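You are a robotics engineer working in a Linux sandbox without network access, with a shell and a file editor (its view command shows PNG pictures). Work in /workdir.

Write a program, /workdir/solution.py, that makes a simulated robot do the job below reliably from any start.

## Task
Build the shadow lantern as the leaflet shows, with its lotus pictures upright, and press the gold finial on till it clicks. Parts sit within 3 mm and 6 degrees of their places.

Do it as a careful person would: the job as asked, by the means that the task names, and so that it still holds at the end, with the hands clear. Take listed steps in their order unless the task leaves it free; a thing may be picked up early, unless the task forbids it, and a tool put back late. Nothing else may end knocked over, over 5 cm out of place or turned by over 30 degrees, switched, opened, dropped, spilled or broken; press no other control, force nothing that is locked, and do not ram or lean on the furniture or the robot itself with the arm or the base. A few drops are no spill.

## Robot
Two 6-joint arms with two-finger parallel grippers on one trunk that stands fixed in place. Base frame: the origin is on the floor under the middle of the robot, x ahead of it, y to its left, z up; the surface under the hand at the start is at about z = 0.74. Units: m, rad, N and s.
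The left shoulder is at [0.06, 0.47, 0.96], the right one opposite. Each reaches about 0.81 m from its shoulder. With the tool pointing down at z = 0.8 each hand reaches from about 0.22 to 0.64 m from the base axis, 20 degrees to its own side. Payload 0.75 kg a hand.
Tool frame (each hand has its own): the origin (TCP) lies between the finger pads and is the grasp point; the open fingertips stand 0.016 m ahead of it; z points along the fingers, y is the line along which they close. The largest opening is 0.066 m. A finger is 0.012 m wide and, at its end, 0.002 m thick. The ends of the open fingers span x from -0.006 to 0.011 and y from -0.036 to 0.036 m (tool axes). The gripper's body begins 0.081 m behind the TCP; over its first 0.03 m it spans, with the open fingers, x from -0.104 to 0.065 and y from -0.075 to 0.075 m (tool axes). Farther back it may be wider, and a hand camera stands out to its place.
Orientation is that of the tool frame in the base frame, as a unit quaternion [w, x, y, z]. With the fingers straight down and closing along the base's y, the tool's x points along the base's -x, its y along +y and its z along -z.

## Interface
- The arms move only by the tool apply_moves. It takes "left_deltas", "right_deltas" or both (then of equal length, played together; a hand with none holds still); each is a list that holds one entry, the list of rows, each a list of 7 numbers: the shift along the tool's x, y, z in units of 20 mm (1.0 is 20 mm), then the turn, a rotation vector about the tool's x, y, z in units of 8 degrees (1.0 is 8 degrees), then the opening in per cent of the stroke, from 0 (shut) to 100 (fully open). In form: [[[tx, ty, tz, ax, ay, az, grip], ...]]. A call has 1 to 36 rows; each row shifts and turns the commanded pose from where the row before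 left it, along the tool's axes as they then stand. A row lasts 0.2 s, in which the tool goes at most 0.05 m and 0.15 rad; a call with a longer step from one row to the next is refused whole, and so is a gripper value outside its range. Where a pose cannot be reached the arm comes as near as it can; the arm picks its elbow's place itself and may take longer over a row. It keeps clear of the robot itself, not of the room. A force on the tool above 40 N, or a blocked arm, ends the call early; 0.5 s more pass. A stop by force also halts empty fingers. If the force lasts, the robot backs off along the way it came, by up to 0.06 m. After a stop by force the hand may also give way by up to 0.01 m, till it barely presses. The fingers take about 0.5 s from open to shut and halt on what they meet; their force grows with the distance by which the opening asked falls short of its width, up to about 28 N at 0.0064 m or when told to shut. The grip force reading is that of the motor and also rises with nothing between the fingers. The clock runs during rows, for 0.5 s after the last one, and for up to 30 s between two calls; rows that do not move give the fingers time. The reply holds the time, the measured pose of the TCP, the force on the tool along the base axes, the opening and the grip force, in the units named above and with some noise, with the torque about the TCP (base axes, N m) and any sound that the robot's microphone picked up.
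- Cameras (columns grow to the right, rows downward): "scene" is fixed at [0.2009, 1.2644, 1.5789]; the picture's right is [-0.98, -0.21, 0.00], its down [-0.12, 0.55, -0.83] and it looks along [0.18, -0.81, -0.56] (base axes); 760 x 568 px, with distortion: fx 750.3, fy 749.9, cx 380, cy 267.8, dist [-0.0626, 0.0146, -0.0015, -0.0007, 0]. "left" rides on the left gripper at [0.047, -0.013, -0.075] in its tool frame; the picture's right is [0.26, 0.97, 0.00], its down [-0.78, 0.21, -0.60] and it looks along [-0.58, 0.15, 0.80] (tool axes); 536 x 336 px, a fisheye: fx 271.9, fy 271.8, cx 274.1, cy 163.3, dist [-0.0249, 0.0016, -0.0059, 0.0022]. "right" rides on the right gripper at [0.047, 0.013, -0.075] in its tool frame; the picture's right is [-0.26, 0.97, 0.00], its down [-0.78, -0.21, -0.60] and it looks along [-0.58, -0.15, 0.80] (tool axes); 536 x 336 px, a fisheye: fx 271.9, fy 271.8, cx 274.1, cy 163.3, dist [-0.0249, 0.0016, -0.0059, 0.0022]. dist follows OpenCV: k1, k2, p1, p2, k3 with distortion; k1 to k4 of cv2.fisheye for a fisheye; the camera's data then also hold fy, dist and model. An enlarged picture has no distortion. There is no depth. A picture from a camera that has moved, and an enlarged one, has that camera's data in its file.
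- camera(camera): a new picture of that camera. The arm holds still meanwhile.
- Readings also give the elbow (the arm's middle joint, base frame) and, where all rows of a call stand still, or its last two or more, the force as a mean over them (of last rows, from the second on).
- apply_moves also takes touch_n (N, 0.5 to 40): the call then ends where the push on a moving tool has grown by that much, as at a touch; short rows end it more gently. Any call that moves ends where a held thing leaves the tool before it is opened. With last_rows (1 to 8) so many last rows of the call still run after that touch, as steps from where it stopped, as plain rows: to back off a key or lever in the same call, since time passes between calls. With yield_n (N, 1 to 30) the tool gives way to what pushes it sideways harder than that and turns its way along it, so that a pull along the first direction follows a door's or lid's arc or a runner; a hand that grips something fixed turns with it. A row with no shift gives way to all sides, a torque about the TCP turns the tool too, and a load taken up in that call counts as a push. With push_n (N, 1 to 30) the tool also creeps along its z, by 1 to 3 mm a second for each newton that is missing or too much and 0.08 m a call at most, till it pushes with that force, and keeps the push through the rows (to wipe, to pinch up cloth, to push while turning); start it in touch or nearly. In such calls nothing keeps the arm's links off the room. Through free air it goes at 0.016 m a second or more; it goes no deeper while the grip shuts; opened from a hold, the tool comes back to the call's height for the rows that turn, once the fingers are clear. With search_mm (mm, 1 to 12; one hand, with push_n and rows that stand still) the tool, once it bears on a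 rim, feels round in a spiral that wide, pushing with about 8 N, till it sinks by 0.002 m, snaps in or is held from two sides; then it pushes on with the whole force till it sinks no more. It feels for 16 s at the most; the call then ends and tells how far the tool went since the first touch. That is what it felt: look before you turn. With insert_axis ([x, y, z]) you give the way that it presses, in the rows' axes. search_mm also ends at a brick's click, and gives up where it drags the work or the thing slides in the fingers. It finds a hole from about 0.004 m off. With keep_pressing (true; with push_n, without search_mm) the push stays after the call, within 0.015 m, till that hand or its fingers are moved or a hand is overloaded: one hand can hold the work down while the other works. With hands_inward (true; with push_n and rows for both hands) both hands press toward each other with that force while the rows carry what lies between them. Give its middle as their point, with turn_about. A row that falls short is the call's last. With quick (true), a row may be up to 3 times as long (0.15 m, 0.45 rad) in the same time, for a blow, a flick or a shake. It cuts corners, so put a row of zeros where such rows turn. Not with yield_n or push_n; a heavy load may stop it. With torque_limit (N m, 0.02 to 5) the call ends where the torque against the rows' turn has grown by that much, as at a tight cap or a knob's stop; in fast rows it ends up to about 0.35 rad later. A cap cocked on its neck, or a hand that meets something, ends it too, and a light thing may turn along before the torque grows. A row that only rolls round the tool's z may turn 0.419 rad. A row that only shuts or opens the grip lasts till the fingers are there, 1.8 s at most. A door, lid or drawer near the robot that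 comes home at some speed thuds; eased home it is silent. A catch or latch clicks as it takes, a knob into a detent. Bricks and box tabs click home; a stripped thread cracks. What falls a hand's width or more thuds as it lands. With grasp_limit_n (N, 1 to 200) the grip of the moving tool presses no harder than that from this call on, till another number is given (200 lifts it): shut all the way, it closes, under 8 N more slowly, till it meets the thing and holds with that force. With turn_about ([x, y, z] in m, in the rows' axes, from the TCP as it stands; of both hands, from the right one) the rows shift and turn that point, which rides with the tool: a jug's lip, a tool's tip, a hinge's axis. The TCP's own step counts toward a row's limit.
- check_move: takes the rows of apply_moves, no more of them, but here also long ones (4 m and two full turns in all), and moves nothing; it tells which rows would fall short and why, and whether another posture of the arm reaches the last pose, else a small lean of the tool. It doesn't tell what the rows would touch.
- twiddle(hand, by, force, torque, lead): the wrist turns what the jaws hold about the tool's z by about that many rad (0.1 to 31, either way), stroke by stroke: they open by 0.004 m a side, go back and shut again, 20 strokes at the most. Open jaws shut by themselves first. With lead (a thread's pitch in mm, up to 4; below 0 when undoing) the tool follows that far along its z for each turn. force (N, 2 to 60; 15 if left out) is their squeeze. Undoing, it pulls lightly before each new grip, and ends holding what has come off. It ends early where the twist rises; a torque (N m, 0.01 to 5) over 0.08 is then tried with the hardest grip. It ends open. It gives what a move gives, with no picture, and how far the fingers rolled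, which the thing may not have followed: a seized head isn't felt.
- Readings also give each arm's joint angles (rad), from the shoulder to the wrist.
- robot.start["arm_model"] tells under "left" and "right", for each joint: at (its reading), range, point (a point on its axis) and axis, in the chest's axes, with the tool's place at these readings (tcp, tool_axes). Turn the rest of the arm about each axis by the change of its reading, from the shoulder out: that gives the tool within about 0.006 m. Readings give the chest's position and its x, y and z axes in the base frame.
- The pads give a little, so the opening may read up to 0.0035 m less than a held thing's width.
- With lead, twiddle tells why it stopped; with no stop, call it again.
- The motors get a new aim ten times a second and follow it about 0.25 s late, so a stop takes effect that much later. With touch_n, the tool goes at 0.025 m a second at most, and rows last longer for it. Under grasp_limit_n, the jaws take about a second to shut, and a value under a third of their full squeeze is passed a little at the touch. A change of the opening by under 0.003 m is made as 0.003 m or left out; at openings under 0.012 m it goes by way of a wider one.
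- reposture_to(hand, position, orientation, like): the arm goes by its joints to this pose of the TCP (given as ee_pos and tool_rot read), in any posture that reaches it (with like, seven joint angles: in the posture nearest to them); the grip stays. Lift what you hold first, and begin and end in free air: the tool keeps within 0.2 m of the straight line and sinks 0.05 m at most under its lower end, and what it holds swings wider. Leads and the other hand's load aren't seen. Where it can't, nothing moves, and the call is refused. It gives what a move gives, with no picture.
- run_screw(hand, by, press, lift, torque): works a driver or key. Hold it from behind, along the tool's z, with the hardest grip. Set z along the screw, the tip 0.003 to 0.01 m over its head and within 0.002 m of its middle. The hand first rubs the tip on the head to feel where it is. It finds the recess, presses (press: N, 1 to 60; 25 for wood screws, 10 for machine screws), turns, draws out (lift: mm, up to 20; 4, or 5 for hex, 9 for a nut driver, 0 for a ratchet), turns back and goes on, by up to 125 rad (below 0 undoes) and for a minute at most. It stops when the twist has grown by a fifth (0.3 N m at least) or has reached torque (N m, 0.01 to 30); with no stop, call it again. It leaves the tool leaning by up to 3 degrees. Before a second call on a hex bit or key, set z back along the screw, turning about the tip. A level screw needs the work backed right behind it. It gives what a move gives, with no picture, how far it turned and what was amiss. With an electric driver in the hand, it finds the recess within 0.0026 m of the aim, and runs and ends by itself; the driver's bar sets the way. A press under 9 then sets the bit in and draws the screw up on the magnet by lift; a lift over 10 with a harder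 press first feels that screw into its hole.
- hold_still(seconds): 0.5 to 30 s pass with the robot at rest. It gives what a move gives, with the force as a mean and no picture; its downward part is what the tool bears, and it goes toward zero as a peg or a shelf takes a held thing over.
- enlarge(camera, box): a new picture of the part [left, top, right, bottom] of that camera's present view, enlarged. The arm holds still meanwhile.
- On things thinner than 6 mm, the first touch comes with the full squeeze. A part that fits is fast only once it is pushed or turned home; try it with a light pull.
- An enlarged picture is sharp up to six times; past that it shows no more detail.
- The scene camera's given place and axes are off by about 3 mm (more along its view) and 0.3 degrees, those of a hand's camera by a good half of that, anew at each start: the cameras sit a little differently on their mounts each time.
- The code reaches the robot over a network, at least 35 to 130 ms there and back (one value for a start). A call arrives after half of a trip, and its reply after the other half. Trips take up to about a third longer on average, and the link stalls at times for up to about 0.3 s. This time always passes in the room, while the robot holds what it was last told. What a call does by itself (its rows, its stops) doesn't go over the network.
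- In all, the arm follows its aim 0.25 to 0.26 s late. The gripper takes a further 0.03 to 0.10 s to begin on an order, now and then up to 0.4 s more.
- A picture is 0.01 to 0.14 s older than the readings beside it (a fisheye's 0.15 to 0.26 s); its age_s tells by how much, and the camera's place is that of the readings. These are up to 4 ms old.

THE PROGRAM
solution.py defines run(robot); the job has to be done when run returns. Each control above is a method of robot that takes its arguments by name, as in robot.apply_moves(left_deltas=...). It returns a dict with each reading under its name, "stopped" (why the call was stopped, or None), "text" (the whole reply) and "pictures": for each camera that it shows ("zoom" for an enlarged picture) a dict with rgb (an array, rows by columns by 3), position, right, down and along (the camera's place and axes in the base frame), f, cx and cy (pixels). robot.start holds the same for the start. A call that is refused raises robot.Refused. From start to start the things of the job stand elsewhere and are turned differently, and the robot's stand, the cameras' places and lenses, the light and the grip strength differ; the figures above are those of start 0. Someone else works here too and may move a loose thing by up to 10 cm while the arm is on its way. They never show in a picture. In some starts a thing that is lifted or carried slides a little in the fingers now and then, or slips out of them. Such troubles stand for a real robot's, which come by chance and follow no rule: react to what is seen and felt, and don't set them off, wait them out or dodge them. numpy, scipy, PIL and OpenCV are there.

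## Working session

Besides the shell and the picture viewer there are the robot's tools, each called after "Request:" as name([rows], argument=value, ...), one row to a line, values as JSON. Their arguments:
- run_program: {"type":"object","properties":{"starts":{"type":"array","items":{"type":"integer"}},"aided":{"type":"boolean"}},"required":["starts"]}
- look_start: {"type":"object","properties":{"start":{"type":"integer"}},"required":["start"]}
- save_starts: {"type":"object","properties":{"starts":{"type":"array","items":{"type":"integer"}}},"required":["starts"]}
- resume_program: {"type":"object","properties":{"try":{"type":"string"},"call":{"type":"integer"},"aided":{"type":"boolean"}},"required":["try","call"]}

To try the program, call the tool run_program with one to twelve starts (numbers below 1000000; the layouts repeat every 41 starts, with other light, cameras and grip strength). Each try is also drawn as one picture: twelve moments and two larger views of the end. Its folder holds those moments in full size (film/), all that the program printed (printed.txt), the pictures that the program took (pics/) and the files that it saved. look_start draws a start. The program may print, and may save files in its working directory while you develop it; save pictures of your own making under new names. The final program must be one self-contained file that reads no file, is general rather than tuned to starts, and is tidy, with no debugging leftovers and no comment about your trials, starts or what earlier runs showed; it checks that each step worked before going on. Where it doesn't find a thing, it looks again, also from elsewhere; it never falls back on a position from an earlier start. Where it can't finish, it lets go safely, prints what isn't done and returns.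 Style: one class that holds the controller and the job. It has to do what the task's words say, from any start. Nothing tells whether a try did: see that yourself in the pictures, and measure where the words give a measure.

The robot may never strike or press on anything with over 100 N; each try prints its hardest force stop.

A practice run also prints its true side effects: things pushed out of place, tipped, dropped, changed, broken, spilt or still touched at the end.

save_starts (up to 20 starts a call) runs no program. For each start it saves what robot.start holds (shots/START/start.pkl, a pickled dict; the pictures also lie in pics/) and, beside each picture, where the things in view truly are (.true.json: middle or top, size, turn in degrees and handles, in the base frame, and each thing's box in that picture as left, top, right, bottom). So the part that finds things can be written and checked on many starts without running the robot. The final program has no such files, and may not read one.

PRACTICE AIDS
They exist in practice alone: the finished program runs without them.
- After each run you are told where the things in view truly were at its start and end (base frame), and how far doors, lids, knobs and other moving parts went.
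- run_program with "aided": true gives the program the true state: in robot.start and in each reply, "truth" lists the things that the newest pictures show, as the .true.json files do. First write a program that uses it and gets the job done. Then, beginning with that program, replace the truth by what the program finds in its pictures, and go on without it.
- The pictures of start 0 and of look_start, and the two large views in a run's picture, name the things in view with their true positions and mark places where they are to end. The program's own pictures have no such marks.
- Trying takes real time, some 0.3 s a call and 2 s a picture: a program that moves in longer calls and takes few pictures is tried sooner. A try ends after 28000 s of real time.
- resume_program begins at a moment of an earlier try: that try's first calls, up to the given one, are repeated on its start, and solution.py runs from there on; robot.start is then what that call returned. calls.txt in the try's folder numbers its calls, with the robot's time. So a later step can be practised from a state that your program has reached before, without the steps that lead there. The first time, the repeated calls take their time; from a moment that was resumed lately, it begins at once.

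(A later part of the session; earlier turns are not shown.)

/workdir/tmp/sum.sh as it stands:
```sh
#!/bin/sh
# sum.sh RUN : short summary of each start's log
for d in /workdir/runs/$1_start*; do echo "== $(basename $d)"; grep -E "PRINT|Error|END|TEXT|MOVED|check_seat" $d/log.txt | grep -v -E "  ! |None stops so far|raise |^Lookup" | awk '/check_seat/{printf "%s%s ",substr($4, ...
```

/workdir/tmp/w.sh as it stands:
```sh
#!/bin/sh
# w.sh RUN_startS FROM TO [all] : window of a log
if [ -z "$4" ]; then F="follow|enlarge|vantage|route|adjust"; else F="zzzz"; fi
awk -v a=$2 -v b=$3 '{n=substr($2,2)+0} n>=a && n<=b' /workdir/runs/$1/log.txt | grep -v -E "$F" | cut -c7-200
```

```bash
cd /workdir; grep -n -E "PRINT|TEXT|missed" runs/033_start14/log.txt | cut -c1-200 | head -30; head -5 runs/033_start14/calls.txt
```

```text
1343: 1730 #695  PRINT Trying again, since there is no way to bring the finial 1 to its place.
1394: 1804 #726   ! grip RuntimeError the right hand missed the finial 1
1395: 1804 #726  ! pick RuntimeError the right hand missed the finial 1
1396: 1804 #726  PRINT Trying again, since the right hand missed the finial 1.
1401: 1807 #730    TEXT apply_moves stopped in row 1 (right hand): the arm was blocked (arm near the robot's body); the commanded pose is now the measured one stopped in row 1 (right hand): the arm wa
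1404: 1807 #730  PRINT Trying again, since the right arm was stopped: stopped in row 1 (right hand): the arm was blocked (arm near the robot's body); the commanded pose is now the measured one.
1454: 1869 #761   ! grip RuntimeError the right hand missed the finial 1
1455: 1869 #761  ! pick RuntimeError the right hand missed the finial 1
1456: 1869 #761  PRINT Trying again, since the right hand missed the finial 1.
1489: 1907 #779     TEXT apply_moves stopped in row 9 (right hand): the force on the tool passed its limit at 48 N (the readings are from after the stop); the commanded pose is now the measured one st
1493: 1907 #779  PRINT Trying again, since the right arm was stopped: stopped in row 9 (right hand): the force on the tool passed its limit at 48 N (the readings are from after the stop); the commande
1534: 1955 #800  PRINT Trying again, since there is no way to bring the finial 1 to its place.
1573: 1999 #818  PRINT Trying again, since there is no way to bring the finial 1 to its place.
1603: 2030 #832  PRINT Trying again, since there is no way to bring the finial 1 to its place.
1649: 2079 #854  PRINT Trying again, since there is no way to bring the finial 1 to its place.
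1651: 2079 #854 PRINT Giving up, since the finial 1 could not be put in its place.
1657: 2086 #859 PRINT Not in place: finial.
1 0.8 s reposture_to
2 1.7 s reposture_to
3 4.7 s apply_moves
4 8.0 s apply_moves
5 8.1 s enlarge
```

```bash
cd /workdir; tmp/w.sh 033_start14 745 782 all; sed -n 755,780p runs/033_start14/calls.txt
```

```text
#745    follow right a(16, 6) -> None dq [-1.2 -0.7  6.9  2.3  4.3 -4.4] e [1.3 0.6 2.2] w 66.1 F [-2.2 -8.1 -0.1] ++--++ 
#745   vantage right a(8, 3) -> True  
#746   enlarge right 220 -> v203 f 1158 
#746   locate [v202,v203] [finial 1] -> 0.822  
#746  examine finial 1 list5 -> True [207.8 -69.7 748.9] ax[-28.8  49.5] mine-true [-2.7 -0.  -2.2] tilt 90 cpu 1.3
#746  > pick finial 1 finial
#746   pick_options finial 1 -> rec 160 holds [inf 3.6] cpu 0.7
#746   plan finial 1 finial -> rec cost 7.9 right stand tool z [0.09, -0.39, -0.92] cpu 5.1
#747   follow right a(9, 6) -> None dq [-2.1 -6.8 -7.2 -6.  -1.8  0. ] e [ 0.4  0.9 -1.5] w 66.1 F [ 2.5  4.9 -0.8] --++-- 
#748   follow right [] -> None dq [-0.5 -5.7 -5.3 -3.  -0.5  3.9] e [ 0.7  0.7 -1.3] w 28.1 F [ 2.6  5.  -1.6] --++-- 
#749   follow right a(5, 6) -> None dq [-4.6 -1.   2.9 -1.5  2.7  0.1] e [-0.7  2.   0.9] w 28.1 F [-2.9 -2.8  2.3] -+-+-- 
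#750    enlarge right 205 -> v204 f 1019 
#750    locate [v204] [finial 1] -> 0.992  
#750   still_there right finial 1 -> True  
#751    follow right a(6, 6) -> None dq [ 1.5 -0.6  3.2  3.9  3.6  8.5] e [ 0.3 -0.3 -0.3] w 28.1 F [-0.2  0.5  2.6] -+++-- 
#751   settle right T[206.9 -55.1 776.2] -> None miss [ 0.3 -0.3 -0.3] 
#752   follow right a(2, 6) -> None dq [-2.6 -7.   3.8  4.5 -0.9  0.3] e [ 0.5 -0.1  2.5] w 28.1 F [0.2 0.7 1.7] ++++-- 
#753    follow right a(6, 6) -> None dq [ -5.4 -15.   -4.6  -7.  -15.   -9.2] e [2.9 0.7 7.5] w 28.1 F [ 0.4 -0.1  1.5] ++++-- 
#754    follow right a(6, 6) -> None dq [ -4.5 -29.   -4.2 -19.8 -25.8 -26.3] e [ 3.1  0.2 13.1] w 28.1 F [0.4 0.  1.6] ++++-- 
#755    follow right a(6, 6) -> None dq [ -2.2 -10.4 -11.1 -13.3 -15.2 -19.2] e [2.9 1.9 6.5] w 28.1 F [1.3 1.  1.4] ++++-- 
#756    follow right a(6, 6) -> None dq [ -3.3 -18.5  -6.8  -7.4 -15.5 -12.9] e [2.8 2.3 9.5] w 28.1 F [0.5 1.1 1.9] ++++-- 
#757    follow right a(6, 6) -> None dq [ -2.2 -22.4 -14.2 -17.9 -27.7 -23.8] e [ 3.1  2.8 12.5] w 28.1 F [0.5 1.1 1.1] ++++-- 
#758    follow right a(6, 6) -> None dq [ -6.7 -23.8 -12.2 -11.1 -32.1 -11.5] e [ 3.6  2.  13.3] w 28.1 F [0.6 0.8 1.5] ++++-- 
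#758   settle right T[203.4 -57.2 759.9] -> None miss [ 3.6  2.  13.3] 
#759    follow right [] -> None dq [ -7.3 -30.6  -9.4  -4.9 -21.7 -12.5] e [ 5.1  4.  15.6] w 0.0 F [1.1 0.3 4.3] ++++-- 
#760    follow right [] -> None dq [ -7.3 -30.7  -8.7  -4.6 -21.2 -12.1] e [ 5.   3.9 15.5] w 0.0 F [1.8 1.  5.5] ++++-- 
#761    follow right [] -> None dq [ -7.3 -30.1  -9.6  -4.1 -14.9 -12.2] e [ 6.1  4.9 15.3] w 38.0 F [0.6 1.2 0.2] ++++-- 
#761   ! grip RuntimeError the right hand missed the finial 1
#761  ! pick RuntimeError the right hand missed the finial 1
#761  PRINT Trying again, since the right hand missed the finial 1.
#761  > recover
#762   follow left [] -> None dq [ 4.4  7.7  9.7  6.5 -0.6 -0.7] e [-2.2  2.3 -1.6] w 65.9 F [ 0.1 -0.2  0.1] +-++++ 
#763   follow left [[-0.0, -0.6, 1.85, 0.0, 1.6, -0.0]] -> None dq [ 4.4  7.7  9.7  6.5 -0.6 -0.7] e [-2.2  2.3 -1.6] w 65.9 F [ 0.  -1.3  0.4] +-++++ 
#764   follow right [] -> None dq [ -6.5 -30.8  -8.5  -6.1 -13.5 -14.2] e [ 6.   4.7 15.2] w 38.0 F [-0.2  1.   0.2] ++++-- 
#765   follow right a(12, 6) -> None dq [ -10.2 -207.6  -23.3  -85.8 -183.8 -165.9] e [  3.4   1.5 -95. ] w 38.0 F [-2.8 -3.8  1.9] +---++ 
#766    follow right a(16, 6) -> None dq [ -47.7    8.8  330.2   41.8 -304.2  -53.9] e [  8.8   3.5 -96.7] w 38.0 F [1.4 0.  1.4] --+-+- 
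#767     follow left a(11, 6) -> None dq [6.3 1.8 7.7 2.6 7.3 3. ] e [-2.  -1.8 -2.9] w 65.9 F [ 1.3 -0.1  2.6] -++--+ 
#767    vantage left a(5, 3) -> True  
#768    enlarge left 178 -> v205 f 377 
#769     follow left a(12, 6) -> None dq [  4.9 -11.3 -23.8   5.  -15.2   4.9] e [-1.6  0.7 -0.8] w 65.9 F [-1.5  8.8 -3.6] -+-++- 
#769    vantage left a(5, 3) -> True  
#770    enlarge left 124 -> v206 f 429 
#770    locate [v205,v206] list13 -> 0.805  cpu 2.3
#770    locate [v205,v206] list13 -> 0.801  cpu 1.0
#770   relocate base -> None [405.8  57.1 740. ] ax[-0. -0.] yaw -88.2 cpu 3.4
#771   follow left a(17, 6) -> None dq [-11.3   2.2  -4.6  -7.5  -2.   -6.1] e [-0.3 -1.   1.9] w 65.9 F [ 2.8 -1.6  4.1] +-+--+ 
#772    follow right [] -> None dq [ -46.7   10.3  334.5   45.6 -304.8  -53.6] e [  8.    2.5 -97.8] w 66.1 F [2.1 0.5 2.7] --+-+- 
#773    follow right a(16, 6) -> None dq [ -50.9  204.1   11.6   54.   149.1 -128.5] e [ 22.1  -4.1 -88.5] w 66.1 F [ -0.6 -12.3  26.1] ++-+-+ 
#773   vantage right a(8, 3) -> True  
#774   enlarge right 182 -> v207 f 610 
#774    route right [1.45, 0.55, 1.4, -0.24, 1.35, 2.11] -> [[1.1, 0.41, 1.57, 0.4, 1.15, 0.68],[1.45, 0.55, 1.4, -0.24, 1.35, 2.11]]  
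#775     MOVED lantern panel board [-6.  7.  0.] -1.0
#775    follow right a(18, 6) -> None dq [ -271.6    88.   -187.7  -495.8  -359.7 -1106.3] e [ 32.8 -13.1 -94.1] w 66.1 F [-1.6 -4.6  0.9] ++--++ 
#775   vantage right a(8, 3) -> True  
#776   enlarge right 141 -> v208 f 720 
#776   locate [v207,v208] [finial 1] -> 0  
#776  examine finial 1 list5 -> False [207.7 -69.8 749. ] ax[-28.9  49.5] mine-true [19.1 12.9 -2. ] tilt 90 cpu 1.2
#776  > search finial 1
#777    follow right a(6, 6) -> None dq [-426.5 -152.5 -272.9 -527.8 -451.3 1016.4] e [  95.3  -24.6 -148.3] w 66.1 F [ 1.1  5.7 -2.2] +---+- 
#777   vantage right a(5, 3) -> True  
#778   enlarge right 94 -> v209 f 295 
#779     MOVED lantern base [39. 22.  0.] 8.0
#779     TEXT apply_moves stopped in row 9 (right hand): the force on the tool passed its limit at 48 N (the readings are from after the stop); the commanded pose is now the measured one stopped
#779    ! follow RuntimeError the right arm was stopped: stopped in row 9 (right hand): the force on the tool passed its limit at 48 N (the readings are from after the stop); the commanded pose 
#779   ! vantage RuntimeError the right arm was stopped: stopped in row 9 (right hand): the force on the tool passed its limit at 48 N (the readings are from after the stop); the commanded pose 
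#779  ! search RuntimeError the right arm was stopped: stopped in row 9 (right hand): the force on the tool passed its limit at 48 N (the readings are from after the stop); the commanded pose is
#779  PRINT Trying again, since the right arm was stopped: stopped in row 9 (right hand): the force on the tool passed its limit at 48 N (the readings are from after the stop); the commanded pos
#779  > recover
#780   follow left [] -> None dq [-6.9  2.8  0.2 -4.6 -0.1 -4.3] e [-0.5 -0.6  0.5] w 65.9 F [ 0.3 -0.4  1.3] +-+--+ 
#781   follow left [[-0.0, -0.6, 1.85, 0.0, 1.6, -0.0]] -> None dq [-6.9  2.8  0.2 -4.6 -0.1 -4.3] e [-0.5 -0.6  0.5] w 65.9 F [ 0.7 -0.1  0.9] +-+--+ 
#782   follow right [] -> None dq [-0.9  4.8  8.  -1.4  9.2 -2. ] e [-0.1  0.  -0.1] w 65.7 F [2.6 4.3 2.9] --++-- 
755 1622.3 s apply_moves
756 1624.7 s apply_moves
757 1627.1 s apply_moves
758 1629.5 s apply_moves
759 1630.8 s apply_moves
760 1631.8 s apply_moves
761 1633.8 s apply_moves
762 1635.0 s apply_moves
763 1636.0 s apply_moves
764 1637.3 s apply_moves
765 1638.2 s apply_moves
766 1642.0 s apply_moves
767 1645.3 s apply_moves
768 1645.4 s enlarge
769 1648.9 s apply_moves
770 1649.0 s enlarge
771 1656.2 s apply_moves
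772 1657.5 s apply_moves
773 1662.1 s apply_moves
774 1662.2 s enlarge
775 1665.3 s apply_moves
776 1665.4 s enlarge
777 1666.9 s apply_moves
778 1667.0 s enlarge
779 1669.5 s apply_moves
780 1670.7 s apply_moves
```

```bash
cd /workdir; for r in 031 032 033; do tmp/sum.sh $r; done | cut -c1-170
```

```text
== 031_start0
te te dr po po po po pa pa pa pa ro 
 1576 #806     TEXT apply_moves None heard: snap
 1593 #812     TEXT apply_moves stopped in row 3 (left hand): the force on the tool passed its limit at 40 N (the readings are from after the stop); t
 1593 #812  PRINT Trying again, since the left arm was stopped: stopped in row 3 (left hand): the force on the tool passed its limit at 40 N (the read
 1598 #813    TEXT apply_moves None heard: pop | stops so far: 1, the hardest at 40 N
 1620 #823  PRINT Trying again, since the finial 1 was not seen clearly.
 1645 #833  PRINT Trying again, since the finial 1 was not seen clearly.
 1669 #843  PRINT Trying again, since the finial 1 was not seen clearly.
 1693 #853  PRINT Trying again, since the finial 1 was not seen clearly.
 1816 #909  PRINT Trying again, since the finial 1 does not go into its place.
 1821 #911 ! install LookupError the finial 1 could not be put in its place
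 1821 #911 END {'calls': 911, 'views': 275, 'robot_s': 1673.6781606674194} cpu 137 rss 508
== 031_start2
te te dr po po po po 
  669 #360  PRINT Trying again, since the panel 3 is no longer where it was.
  937 #539 ! install LookupError not everything was found on the table
  937 #539 END {'calls': 539, 'views': 221, 'robot_s': 848.3708047866821} cpu 80 rss 718
== 031_start3
  398 #233 ! take_stock LookupError not everything was found on the table
  398 #233 END {'calls': 233, 'views': 126, 'robot_s': 347.1768057346344} cpu 37 rss 687
== 031_start4
te te dr po po po po pa pa-BAD@#553 
 1121 #575  PRINT Trying again, since the panel 1 was not seen clearly.
 1151 #586  PRINT Trying again, since the panel 1 was not seen clearly.
 1187 #595  PRINT Trying again, since the panel 1 was not seen clearly.
 1216 #606  PRINT Trying again, since the panel 1 was not seen clearly.
 1251 #616  PRINT Trying again, since the panel 1 was not seen clearly.
 1253 #618 ! install LookupError the panel 1 could not be put in its place
 1253 #618 END {'calls': 618, 'views': 181, 'robot_s': 1116.5661737918854} cpu 130 rss 325
== 031_start5
  271 #162 ! take_stock LookupError not everything was found on the table
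  271 #162 END {'calls': 162, 'views': 94, 'robot_s': 218.1550440788269} cpu 38 rss 688
== 031_start6
  346 #207 ! take_stock LookupError not everything was found on the table
  346 #207 END {'calls': 207, 'views': 114, 'robot_s': 294.9535756111145} cpu 40 rss 688
== 032_start11
te te dr po po po po pa pa pa pa ro 
 1940 #783     TEXT apply_moves None heard: snap
fi 
 1957 #791 END {'calls': 791, 'views': 222, 'robot_s': 1817.3591673374176} cpu 134 rss 204
== 032_start2
te te dr po po po po pa pa 
 1551 #586  PRINT Trying again, since the panel 1 was not seen clearly.
pa pa ro 
 2264 #831     TEXT apply_moves None heard: snap
fi 
 2281 #839 END {'calls': 839, 'views': 251, 'robot_s': 2119.956926345825} cpu 156 rss 202
== 032_start3
te te 
  416 #183     MOVED lantern panel board [-7.  1.  0.] -1.0
  427 #187  PRINT Trying again, since the right hand missed the drum 1.
  842 #395 ! install LookupError not everything was found on the table
  842 #395 END {'calls': 395, 'views': 185, 'robot_s': 771.400331735611} cpu 63 rss 308
== 032_start4
te te dr po po po po pa pa pa pa 
 1593 #635  PRINT Trying again, since the roof 1 has been moved.
 1693 #678  PRINT Trying again, since the roof 1 was not seen clearly.
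ro 
 1882 #747     TEXT apply_moves None heard: snap
fi 
 1897 #755 END {'calls': 755, 'views': 214, 'robot_s': 1763.936348438263} cpu 125 rss 202
== 032_start5
te 
  568 #251  PRINT Trying again, since the tea light 2 does not go into its place.
te dr po po po po 
 1649 #629  PRINT Trying again, since the panel 3 does not go into its place.
 1795 #665  PRINT Trying again, since the panel 3 was not seen clearly.
 1894 #689  PRINT Trying again, since the panel 3 was not seen clearly.
pa pa pa pa ro 
 2851 #1034  PRINT Trying again, since the finial 1 was not seen clearly.
 2949 #1063     TEXT apply_moves None heard: snap
fi 
 2968 #1071 END {'calls': 1071, 'views': 318, 'robot_s': 2714.4613103866577} cpu 250 rss 250
== 032_start6
te te 
  471 #210     MOVED lantern panel board [ 4. -1.  0.] -1.0
  474 #211     MOVED lantern panel board [10. -6.  0.] -2.0
  481 #213     MOVED lantern panel board [ 4. -1.  0.] -1.0
  489 #216     MOVED lantern panel board [4. 0. 0.] -1.0
  490 #217  PRINT Trying again, since the left hand missed the drum 1.
  911 #427 ! install LookupError not everything was found on the table
  911 #427 END {'calls': 427, 'views': 193, 'robot_s': 840.0860538482666} cpu 67 rss 314
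== 032_start9
te te dr po po po po pa pa pa pa ro 
 1844 #730     TEXT apply_moves None heard: snap
fi 
 1858 #738 END {'calls': 738, 'views': 206, 'robot_s': 1745.1076166629791} cpu 109 rss 202
== 033_start1
te te dr po po po po pa pa pa pa ro 
 1626 #700     TEXT apply_moves None heard: snap
fi 
 1645 #712 PRINT The lantern is built.
 1645 #712 END {'calls': 712, 'views': 191, 'robot_s': 1504.8136184215546} cpu 114 rss 226
== 033_start12
te te dr po po po po pa pa pa pa ro 
 1891 #782     TEXT apply_moves None heard: snap
fi 
 1910 #794 PRINT The lantern is built.
 1910 #794 END {'calls': 794, 'views': 226, 'robot_s': 1745.8663911819458} cpu 132 rss 274
== 033_start13
te te dr po po po po pa pa-BAD@#589 
 1711 #697    MOVED lantern base [-4.  6.  0.] -1.0
pa 
 2006 #802  PRINT Trying again, since the panel 1 was not seen clearly.
 2078 #823  PRINT Trying again, since the panel 1 was not seen clearly.
 2146 #844  PRINT Trying again, since the panel 1 was not seen clearly.
 2212 #865  PRINT Trying again, since the panel 1 was not seen clearly.
 2282 #886  PRINT Trying again, since the panel 1 was not seen clearly.
 2347 #907  PRINT Trying again, since the panel 1 was not seen clearly.
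 2424 #929  PRINT Trying again, since the panel 1 was not seen clearly.
 2496 #950  PRINT Trying again, since the panel 1 was not seen clearly.
 2496 #950 ! install LookupError the panel 1 could not be put in its place
 2496 #950 PRINT Giving up, since the panel 1 could not be put in its place.
 2530 #964 PRINT Not in place: panel, panel, roof, finial.
 2530 #964 END {'calls': 964, 'views': 267, 'robot_s': 2308.3315675258636} cpu 190 rss 227
== 033_start14
te te dr po po po po pa pa pa pa ro 
 1730 #695  PRINT Trying again, since there is no way to bring the finial 1 to its place.
 1804 #726  PRINT Trying again, since the right hand missed the finial 1.
 1807 #730    TEXT apply_moves stopped in row 1 (right hand): the arm was blocked (arm near the robot's body); the commanded pose is now the measured 
 1807 #730  PRINT Trying again, since the right arm was stopped: stopped in row 1 (right hand): the arm was blocked (arm near the robot's body); the c
 1869 #761  PRINT Trying again, since the right hand missed the finial 1.
 1899 #775     MOVED lantern panel board [-6.  7.  0.] -1.0
 1907 #779     MOVED lantern base [39. 22.  0.] 8.0
 1907 #779     TEXT apply_moves stopped in row 9 (right hand): the force on the tool passed its limit at 48 N (the readings are from after the stop); 
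 1907 #779  PRINT Trying again, since the right arm was stopped: stopped in row 9 (right hand): the force on the tool passed its limit at 48 N (the re
 1955 #800  PRINT Trying again, since there is no way to bring the finial 1 to its place.
 1999 #818  PRINT Trying again, since there is no way to bring the finial 1 to its place.
 2030 #832  PRINT Trying again, since there is no way to bring the finial 1 to its place.
 2079 #854  PRINT Trying again, since there is no way to bring the finial 1 to its place.
 2079 #854 ! install LookupError the finial 1 could not be put in its place
 2079 #854 PRINT Giving up, since the finial 1 could not be put in its place.
 2086 #859 PRINT Not in place: finial.
 2086 #859 END {'calls': 859, 'views': 235, 'robot_s': 1857.8631012439728} cpu 194 rss 238
== 033_start15
te 
  392 #137     MOVED lantern base [-4.  5.  0.] -2.0
  447 #159    MOVED lantern panel board [-33.  -2.   0.] 0.0
te dr po po po po pa pa pa pa ro 
 2628 #1013     TEXT apply_moves None heard: snap
fi 
 2645 #1025 PRINT The lantern is built.
 2645 #1025 END {'calls': 1025, 'views': 275, 'robot_s': 2443.282504796982} cpu 174 rss 227
== 033_start18
te 
  441 #157    MOVED lantern panel board [-32.  -6.   0.] 0.0
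te dr po po po po pa pa pa pa ro 
 1864 #759     TEXT apply_moves None heard: snap
fi 
 1881 #771 PRINT The lantern is built.
 1881 #771 END {'calls': 771, 'views': 209, 'robot_s': 1730.1343052387238} cpu 121 rss 226
== 033_start19
te te dr po po po po pa pa pa pa ro 
 2078 #825     TEXT apply_moves None heard: snap
fi 
 2096 #837 PRINT The lantern is built.
 2096 #837 END {'calls': 837, 'views': 222, 'robot_s': 1915.8071348667145} cpu 145 rss 238
== 033_start3
te te dr po po po po pa pa pa pa ro 
 1847 #728     TEXT apply_moves None heard: snap
fi 
 1863 #740 PRINT The lantern is built.
 1863 #740 END {'calls': 740, 'views': 192, 'robot_s': 1681.6846332550049} cpu 147 rss 227
== 033_start6
te te dr 
  782 #313      MOVED lantern base [ 2. -4.  0.] 0.0
po po po po pa pa pa pa ro 
 2072 #854     TEXT apply_moves None heard: snap
fi 
 2090 #866 PRINT The lantern is built.
 2090 #866 END {'calls': 866, 'views': 228, 'robot_s': 1916.2699670791626} cpu 143 rss 238
== 033_start7
te te dr po po po po 
 1378 #543  PRINT Trying again, since the panel 3 does not go into its place.
 1389 #547    MOVED lantern base [-4. -1.  0.] 0.0
pa pa pa pa ro 
 2479 #956     TEXT apply_moves None heard: snap
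fi 
 2498 #968 PRINT The lantern is built.
 2498 #968 END {'calls': 968, 'views': 236, 'robot_s': 2315.287227153778} cpu 150 rss 228
```

```bash
cd /workdir; ls runs/033_start3; cat runs/033_start3/printed.txt | head
```

```text
calls.txt
ck
film
film.png
log.txt
moves.pkl
o
pics
printed.txt
sight.pkl
solution.py
v
The lantern is built.
```

```bash
cd /workdir; cat > tmp/m1.py <<'E'
import sys,glob,pickle,numpy as np
sys.path.insert(0,'/workdir/dev'); import lantern as L
np.set_printoptions(precision=1,suppress=True,linewidth=200)
R=[]
for f in sorted(glob.glob('/workdir/runs/03[23]_start*/moves.pkl')):
    M=pickle.load(open(f,'rb'))
    for i,(name,aim,q,rising,off,path,load,F) in enumerate(M):
        if len(path)==6 and np.allclose(path[0],path[1]) and abs(F[2])<4.5:
            R.append((f.split('/')[3],name,aim,q,rising,off,path,load,F))
print(len(R))
pickle.dump(R,open('/workdir/tmp/strokes.pkl','wb'))
aim=np.array([r[2] for r in R]);q=np.array([r[3] for r in R]);ris=np.array([r[4] for r in R]);off=np.array([r[5] for r in R])
sag=np.array([L.sag(a) for a in q+off])
res=(q-aim-sag)*1e3
back=np.array([r[6][0]-r[6][-1] for r in R])
for j in (1,2,4):
    print('J',j)
    edges=np.percentile(sag[:,j]*1e3,[0,10,30,50,70,85,95,100])
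    for a,b in zip(edges,edges[1:]):
        m=(sag[:,j]*1e3>=a)&(sag[:,j]*1e3<=b)
        print('  sag %.1f-%.1f'%(a,b),*['%s n%3d mean %5.1f sd %4.1f |'%('-+'[d],(m&(ris[:,j]==d)).sum(),res[m&(ris[:,j]==d),j].mean(),res[m&(ris[:,j]==d),j].std()) for d in (0,1) if (m&(ris[:,j]==d)).any()])
E
python3 tmp/m1.py; tmp/w.sh 033_start13 535 592 all | cut -c1-175
```

```text
1961
J 1
  sag 0.1-16.3 - n  1 mean   9.8 sd  0.0 | + n196 mean  -7.6 sd  6.4 |
  sag 16.3-20.2 - n 14 mean  16.7 sd  7.3 | + n379 mean -11.1 sd  6.8 |
  sag 20.2-23.0 - n 41 mean   4.9 sd 15.2 | + n352 mean -13.8 sd  8.8 |
  sag 23.0-24.5 - n 62 mean  -2.7 sd 16.1 | + n331 mean -15.7 sd  8.8 |
  sag 24.5-26.2 - n 33 mean   2.4 sd 17.1 | + n262 mean -16.6 sd  7.0 |
  sag 26.2-27.8 - n 60 mean  -5.2 sd 21.7 | + n137 mean -20.0 sd 10.8 |
  sag 27.8-29.3 - n  6 mean  22.4 sd  2.4 | + n 93 mean -19.8 sd  7.7 |
J 2
  sag 2.6-5.9 - n 79 mean   7.8 sd  6.9 | + n118 mean  -3.0 sd  9.1 |
  sag 5.9-7.8 - n114 mean   8.3 sd  9.5 | + n279 mean  -6.7 sd 11.5 |
  sag 7.8-8.5 - n 46 mean  13.0 sd 15.2 | + n347 mean  -6.3 sd  9.0 |
  sag 8.5-9.5 - n 28 mean  18.7 sd 15.8 | + n365 mean  -4.3 sd 12.6 |
  sag 9.5-10.0 - n 11 mean   8.4 sd 17.9 | + n284 mean  -0.4 sd 17.0 |
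  sag 10.0-10.3 - n 36 mean  20.7 sd 16.7 | + n161 mean   6.3 sd 17.0 |
  sag 10.3-11.0 - n 22 mean  24.4 sd 11.4 | + n 77 mean  -3.6 sd 15.8 |
J 4
  sag -3.8--2.2 - n151 mean   1.5 sd  5.8 | + n 46 mean  -1.3 sd  5.5 |
  sag -2.2--0.2 - n391 mean   2.3 sd 12.7 | + n  2 mean  -4.2 sd  0.4 |
  sag -0.2-0.1 - n393 mean  -0.3 sd  7.1 |
  sag 0.1-1.0 - n393 mean  -0.2 sd  7.5 |
  sag 1.0-1.4 - n295 mean  -0.0 sd  7.4 |
  sag 1.4-2.0 - n192 mean  -1.7 sd  8.0 | + n  5 mean -12.2 sd  4.7 |
  sag 2.0-3.1 - n 93 mean   0.1 sd  7.9 | + n  6 mean  -3.7 sd  2.9 |
#535    follow left a(6, 6) -> None dq [ 2.2 -5.  -8.8 -6.1  3.7  0.4] e [ 1.2  2.2 -0.1] w 19.6 F [-2.3  7.2 -1.1] ++---+ 
#536    follow left a(6, 6) -> None dq [ 0.5 -0.5  5.6  4.6 -5.5  1. ] e [-0.  -0.4  2. ] w 19.6 F [-3.9  6.   0.8] ++---+ 
#536   settle left T[377.1 -94.2 977.7] -> None miss [-0.  -0.4  2. ] 
#537    follow left [] -> None dq [ 0.9 -0.2  5.9  5.4 -3.6  4.8] e [ 0.3 -0.6  2.2] w 2.9 F [-2.8  3.  -0.1] ++---+ 
#538    follow left [] -> None dq [ 0.8  0.2  6.2  5.3 -3.5  4.6] e [ 0.3 -0.7  2.1] w 2.9 F [-3.7  3.7  0. ] ++---+ 
#538   grip left panel 4 -> None w 2.9 [86.3  0.1 85.6] ax[-40.6  -0.1] 
#539    follow right [] -> None dq [ 6.5  7.   2.   1.8  2.4 -1. ] e [-2.2  2.5 -3.7] w 19.8 F [-1.8 -2.1  0.4] ++++-- 
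#539   release right -> None w 19.8  
#540   follow right a(5, 6) -> None dq [-0.3 -1.9 -1.2 -1.3 -3.2  6.2] e [ 0.3  0.5 -1.1] w 19.8 F [ 1.2  0.2 -2.2] ----++ 
#541   follow right a(14, 6) -> None dq [ -7.8   1.8   2.8   3.9  -0.5 -10.2] e [-0.5  0.9 -0.5] w 19.8 F [2.5 0.6 2.1] --+-+- 
#541  plan panel 4 panel -> rec cost 1.3 left panel tool z [0.7, -0.11, -0.71] 
#541  > place left rec
#541   route left [-0.99, 0.58, 0.96, 0.63, 1.1, -0.98] -> [[-1.04, 0.44, 1.02, 0.04, 0.73, 0.2],[-0.99, 0.58, 0.96, 0.63, 1.1, -0.98]]  
#542   follow left a(19, 6) -> None dq [  2.  -20.4 -23.3   0.   -6.8   5. ] e [-1.4  3.7  3.7] w 2.9 F [-1.7  4.6 -1. ] ++-++- 
#543   follow left [[-0.99, 0.58, 0.98, 0.63, 1.08, -0.99]] -> None dq [ 2.1 19.1  8.4 -0.5 -5.2  3.2] e [-0.9  4.1  7.8] w 2.9 F [ 2.5 -3.6  1.1] +-++-- 
#544     follow right [] -> None dq [-7.7  3.3  5.7  5.8  0.1 -9.8] e [-1.2  0.5 -1.2] w 65.8 F [0.7 0.7 1.1] --+-+- 
#545     follow right a(14, 6) -> None dq [ 2.9  5.5  6.9  8.3 -1.  -2.6] e [1.1 1.4 0.1] w 65.8 F [-2.2 -3.3 -0.5] ++---- 
#545    vantage right a(27, 3) -> True  
#546    enlarge right 156 -> v151 f 529 
#546     route right [0.32, 0.57, 1.06, 0.88, 1.36, -2.75] -> [[0.87, 0.09, 1.47, -0.07, 1.1, -0.53],[0.32, 0.57, 1.06, 0.88, 1.36, -2.75]]  
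#547     follow right a(20, 6) -> None dq [-1.6 -0.7  5.9 -1.7  1.6 -2.7] e [-0.   0.7  2. ] w 65.8 F [-7.8 -2.1 -1.1] -+-++- 
#547    vantage right a(27, 3) -> True  
#548    enlarge right 145 -> v152 f 532 
#549    enlarge left 205 -> v153 f 426 
#549    locate [v151,v152,v153] list5 -> 0.495  cpu 0.9
#549    locate [v151,v152,v153] [panel 4] -> 0.942  
#549     agree panel 4 0.94 ['v151', 'v152', 'v153']
#549     agree base 0.49 ['v151', 'v152', 'v153']
#549   sight_load left panel -> True inhand [87.9  0.5 86.1] ax[-40.6  -0.3] rel [ -2.1   3.8 157.7] ax[-0.2  0.2] base [489.8  72.2 740. ]  yaw -98.92 mine-true [-3.4 -0.8  0
#550    follow left a(6, 6) -> None dq [  0.6 -12.1  11.3   5.2   0.7   4.4] e [-1.1  2.1  3.5] w 2.9 F [ 0.4 -1.2  1.7] -+++-- 
#551    follow left a(6, 6) -> None dq [-0.2 -9.7 15.5 -0.8  4.4  5.7] e [-1.5  1.7  0. ] w 2.9 F [-0.1  1.5  1.5] -+++-- 
#552    follow left a(6, 6) -> None dq [-1.6 -2.1  6.1 -1.1  7.6  2.3] e [ 0.4  0.1 -0.7] w 2.9 F [ 1.1 -1.4  1.4] -+++-- 
#552   settle left T[ 482.2   17.9 1030.4] -> None miss [ 0.4 -0.4 -0.7] 
#553    follow left a(2, 6) -> None dq [  1.1   5.7 -16.3  -3.6 -18.   -8.9] e [-0.2  0.1  1.3] w 2.9 F [ 1.9 -1.   1.2] -+++-- 
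#554    follow left a(2, 6) -> None dq [ 2.1  3.3 12.6 10.1  3.6 10.4] e [-0.7  0.7 -5.7] w 2.9 F [ 2.1 -3.4  2.1] -+++-- 
#555    follow left a(3, 6) -> None dq [ 2.1 -1.8 -6.9 -0.9 -3.  -7. ] e [-0.6 -1.3  3.5] w 2.9 F [ 1.3 -1.2  1.8] -+++-- 
#556    follow left [[-0.99, 0.58, 1.1, 0.67, 0.98, -1.06]] -> None dq [ 2.9 -2.1 -7.  10.4  4.1 -3.7] e [ 0.6 -2.2  5.4] w 2.9 F [ 2.3 -3.7  6. ] -+++-- 
#557     follow left a(10, 6) -> None dq [-0.4 12.   6.9 -4.7  0.5  8.4] e [-0.3  2.   5. ] w 2.9 F [ 4.1 -6.5  0.8] --+-+- 
#557    wiggle left -> None push 0.8 
#558    follow left [[-0.99, 0.58, 1.1, 0.67, 0.97, -1.07]] -> None dq [-0.4 -3.6  9.9 -2.2  7.8  6.7] e [-0.8  0.2 -1.4] w 2.9 F [-1.7  1.5  1.1] -+++-- 
#559    follow left a(2, 6) -> None dq [-0.2 -3.5 -3.4 -6.3 -3.5 -4.9] e [-0.5 -0.   2.6] w 2.9 F [ 0.6 -0.4  2. ] -+++-- 
#560    follow left [[-0.99, 0.59, 1.12, 0.68, 0.96, -1.08]] -> None dq [ 0.5  1.5 -1.5 -3.7 -3.2 -0.5] e [-0.6 -0.1 -1. ] w 2.9 F [-0.9  2.4  0.4] -+++-- 
#560   lower left T[482.2  17.9 997.4] -> True  
#561    enlarge right 193 -> v154 f 710 
#562    enlarge left 178 -> v155 f 339 
#562    locate [v154,v155] list5 -> 0.355  cpu 0.5
#562    locate [v154,v155] [panel 4] -> 0.886  
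#562     agree panel 4 0.87 ['v154', 'v155']
#562     agree base 0.35 ['v154', 'v155']
#562   sight_load left panel -> False inhand [87.9  0.5 86.1] ax[-40.6  -0.3] rel [ -1.1  -0.2 105. ] ax[0.2 0. ] base [489.8  72.2 740. ]  yaw -98.92 mine-true [-4.6 -1.2 -0.
#563     follow right a(15, 6) -> None dq [ 4.4 -3.9  0.4  1.5  4.6  0.7] e [-0.6  1.8 -2. ] w 65.8 F [ 6.2  1.6 -2.2] +-++-+ 
#563    vantage right a(27, 3) -> True  
#564    enlarge right 166 -> v156 f 523 
#564     route right [1.03, -0.01, 1.92, -0.33, 0.6, 0.42] -> [[0.92, 0.21, 1.92, -0.31, 0.89, 0.6],[1.03, -0.01, 1.92, -0.33, 0.6, 0.42]]  
#565     follow right a(23, 6) -> None dq [ 3.9 -5.7  3.2 13.3 -0.3 -5.8] e [-0.5 -0.1 -3.5] w 65.8 F [2.6 3.8 0.2] +-+--- 
#565    vantage right a(27, 3) -> True  
#566    enlarge right 176 -> v157 f 617 
#567    enlarge left 177 -> v158 f 337 
#567    locate [v156,v157,v158] list5 -> 0.465  cpu 0.9
#567    locate [v156,v157,v158] [panel 4] -> 0.834  
#567     agree panel 4 0.81 ['v156', 'v157', 'v158']
#567     agree base 0.47 ['v156', 'v157', 'v158']
#567   sight_load left panel -> True inhand [86.2  1.  88.2] ax[-39.8  -0.5] rel [  1.4   0.3 103.1] ax[-0.9 -0.3] base [489.7  72.1 740. ]  yaw -98.93 mine-true [-3.4 -0.3 -0
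#568    follow left a(4, 6) -> None dq [ 2.1 -2.4  2.5  1.7  2.8  3.6] e [-1.  -0.9  0.8] w 2.9 F [ 0.4 -0.7  2.9] -+++-- 
#569    follow left a(3, 6) -> None dq [ 3.9 -2.1 -0.3  2.3 -0.7  2.9] e [-1.5 -1.4  1.6] w 2.9 F [-0.3 -0.7  2.9] -+++-- 
#570    follow left a(3, 6) -> None dq [ 3.8 -0.7 -1.3  0.7 -2.6 -1.2] e [-1.5 -1.3  0.8] w 2.9 F [-0.4  0.1  1.9] -+++-- 
#571    follow left a(3, 6) -> None dq [ 3.9 -0.4 -3.7 -1.2 -5.8 -2.6] e [-1.6 -1.2  1.2] w 2.9 F [-0.8  0.   2.6] -+++-- 
#572    follow left a(3, 6) -> None dq [ 4.4  1.5 -3.2  2.1 -5.6  2.1] e [-1.5 -1.3  0.2] w 2.9 F [-0.7  0.3  2.1] -+++-- 
#573    follow left a(3, 6) -> None dq [ 3.  -2.6 -0.8 -0.9  1.6 -1.4] e [-1.3 -1.8  1.9] w 2.9 F [ 0.5 -0.4  2.3] -+++-- 
#574    follow left a(3, 6) -> None dq [2.2 0.4 3.3 3.2 6.2 3.6] e [-1.1 -1.4 -0.9] w 2.9 F [-0.3 -0.1  1.5] -+++-- 
#574   lower left T[482.1  17.7 914.4] -> True  
#575    enlarge right 207 -> v159 f 927 
#576    enlarge left 133 -> v160 f 280 
#576    locate [v159,v160] list5 -> 0.582  cpu 0.6
#576    locate [v159,v160] [panel 4] -> 0.874  
#576     agree panel 4 0.90 ['v159', 'v160']
#576     agree base 0.58 ['v159', 'v160']
#576   sight_load left panel -> True inhand [87.1  0.9 87.1] ax[-40.2  -0.5] rel [ 0.4 -1.3 24.9] ax[-0.7 -0.1] base [489.8  72.  740. ]  yaw -98.73 mine-true [-3.2 -0.7 -0.6]
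#577    follow left [] -> None dq [ 1.   0.3  7.2 13.1  8.  12.5] e [-0.  -0.2 -1.3] w 19.8 F [ 0.5 -0.8  2.2] -+++-- 
#577   release left -> None w 19.8  
#578   follow left a(5, 6) -> None dq [  0.3  10.1 -20.1  -1.1   0.6  -4.1] e [-2.4  3.7 -1.5] w 19.8 F [-0.7  0.1 -3.1] ----++ 
#579   follow left a(8, 6) -> None dq [ -4.5  -1.9 -20.4  -7.5  -2.1  -6.8] e [ 1.4  4.6 -6. ] w 19.8 F [-5.   6.9 -1.8] -+--++ 
#580   enlarge left 222 -> v161 f 407 
#581   enlarge right 196 -> v162 f 740 
#581   locate [v161,v162] [panel 4] -> 0.393  
#582   follow right a(14, 6) -> None dq [-21.5   4.3  -1.8  -9.1   0.8 -17. ] e [-1.1  2.9  0.3] w 65.8 F [ 0.3  0.8 -3.1] ---++- 
#583    follow left [] -> None dq [ -4.2  -0.3 -17.4  -1.2  -0.9  -2.4] e [ 0.8  3.7 -6.6] w 65.6 F [-2.2  2.8 -0.6] -+--++ 
#584    follow left a(8, 6) -> None dq [-0.1  3.7  1.5 -0.7  6.8 -4.5] e [-1.   1.4  1.2] w 65.6 F [ 3.5 -6.1 -0.3] +-+-++ 
#584   vantage left a(8, 3) -> True  
#585   enlarge left 137 -> v163 f 413 
#585    route left [-0.3, 0.89, 0.99, -0.9, 1.57, 1.19] -> [[-0.55, 0.49, 1.07, -0.09, 1.08, -0.94],[-0.3, 0.89, 0.99, -0.9, 1.57, 1.19]]  
#586    follow left a(25, 6) -> None dq [  5.5 -19.7 -20.9  -1.3  -1.8   4.7] e [-1.1  3.5  4.7] w 65.6 F [-6.3  1.5  1. ] ++--++ 
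#586   vantage left a(8, 3) -> True  
#587   enlarge left 121 -> v164 f 378 
#587    route left [-0.56, 0.34, 2.25, -2.11, 0.85, 1.03] -> [[-0.34, 0.24, 1.88, -1.44, 1.63, 1.3],[-0.56, 0.34, 2.25, -2.11, 0.85, 1.03]]  
#588    follow left a(21, 6) -> None dq [-2.8 -9.  12.1  2.3 -1.4  2.6] e [-1.7  2.5  0.9] w 65.6 F [1.4 0.1 2.1] -++--- 
#588   vantage left a(8, 3) -> True  
#589   enlarge left 160 -> v165 f 423 
#589   locate [v163,v164,v165] [panel 4] -> 0.729  
#589  check_seat panel 4 panel -> False TRUEREL[56.7 -0.1 87. ] mine-true [-2.6  0.6 -0.6] tilt 1 cpu 1.0
#590    follow left a(6, 6) -> None dq [ -2.7  12.8 -10.3  11.9   1.8  12.8] e [-2.1  2.8  1.5] w 65.6 F [ 0.5 -0.4 -3.6] ---+-- 
#590   vantage left a(8, 3) -> True  
#591   enlarge left 167 -> v166 f 567 
#592    follow left a(18, 6) -> None dq [  3.9 -24.4 -33.3   3.  -10.7  -4. ] e [-0.7  4.3  3.5] w 65.6 F [-9.3  5.5 -1.4] ++-++- 
#592   vantage left a(8, 3) -> True  
```

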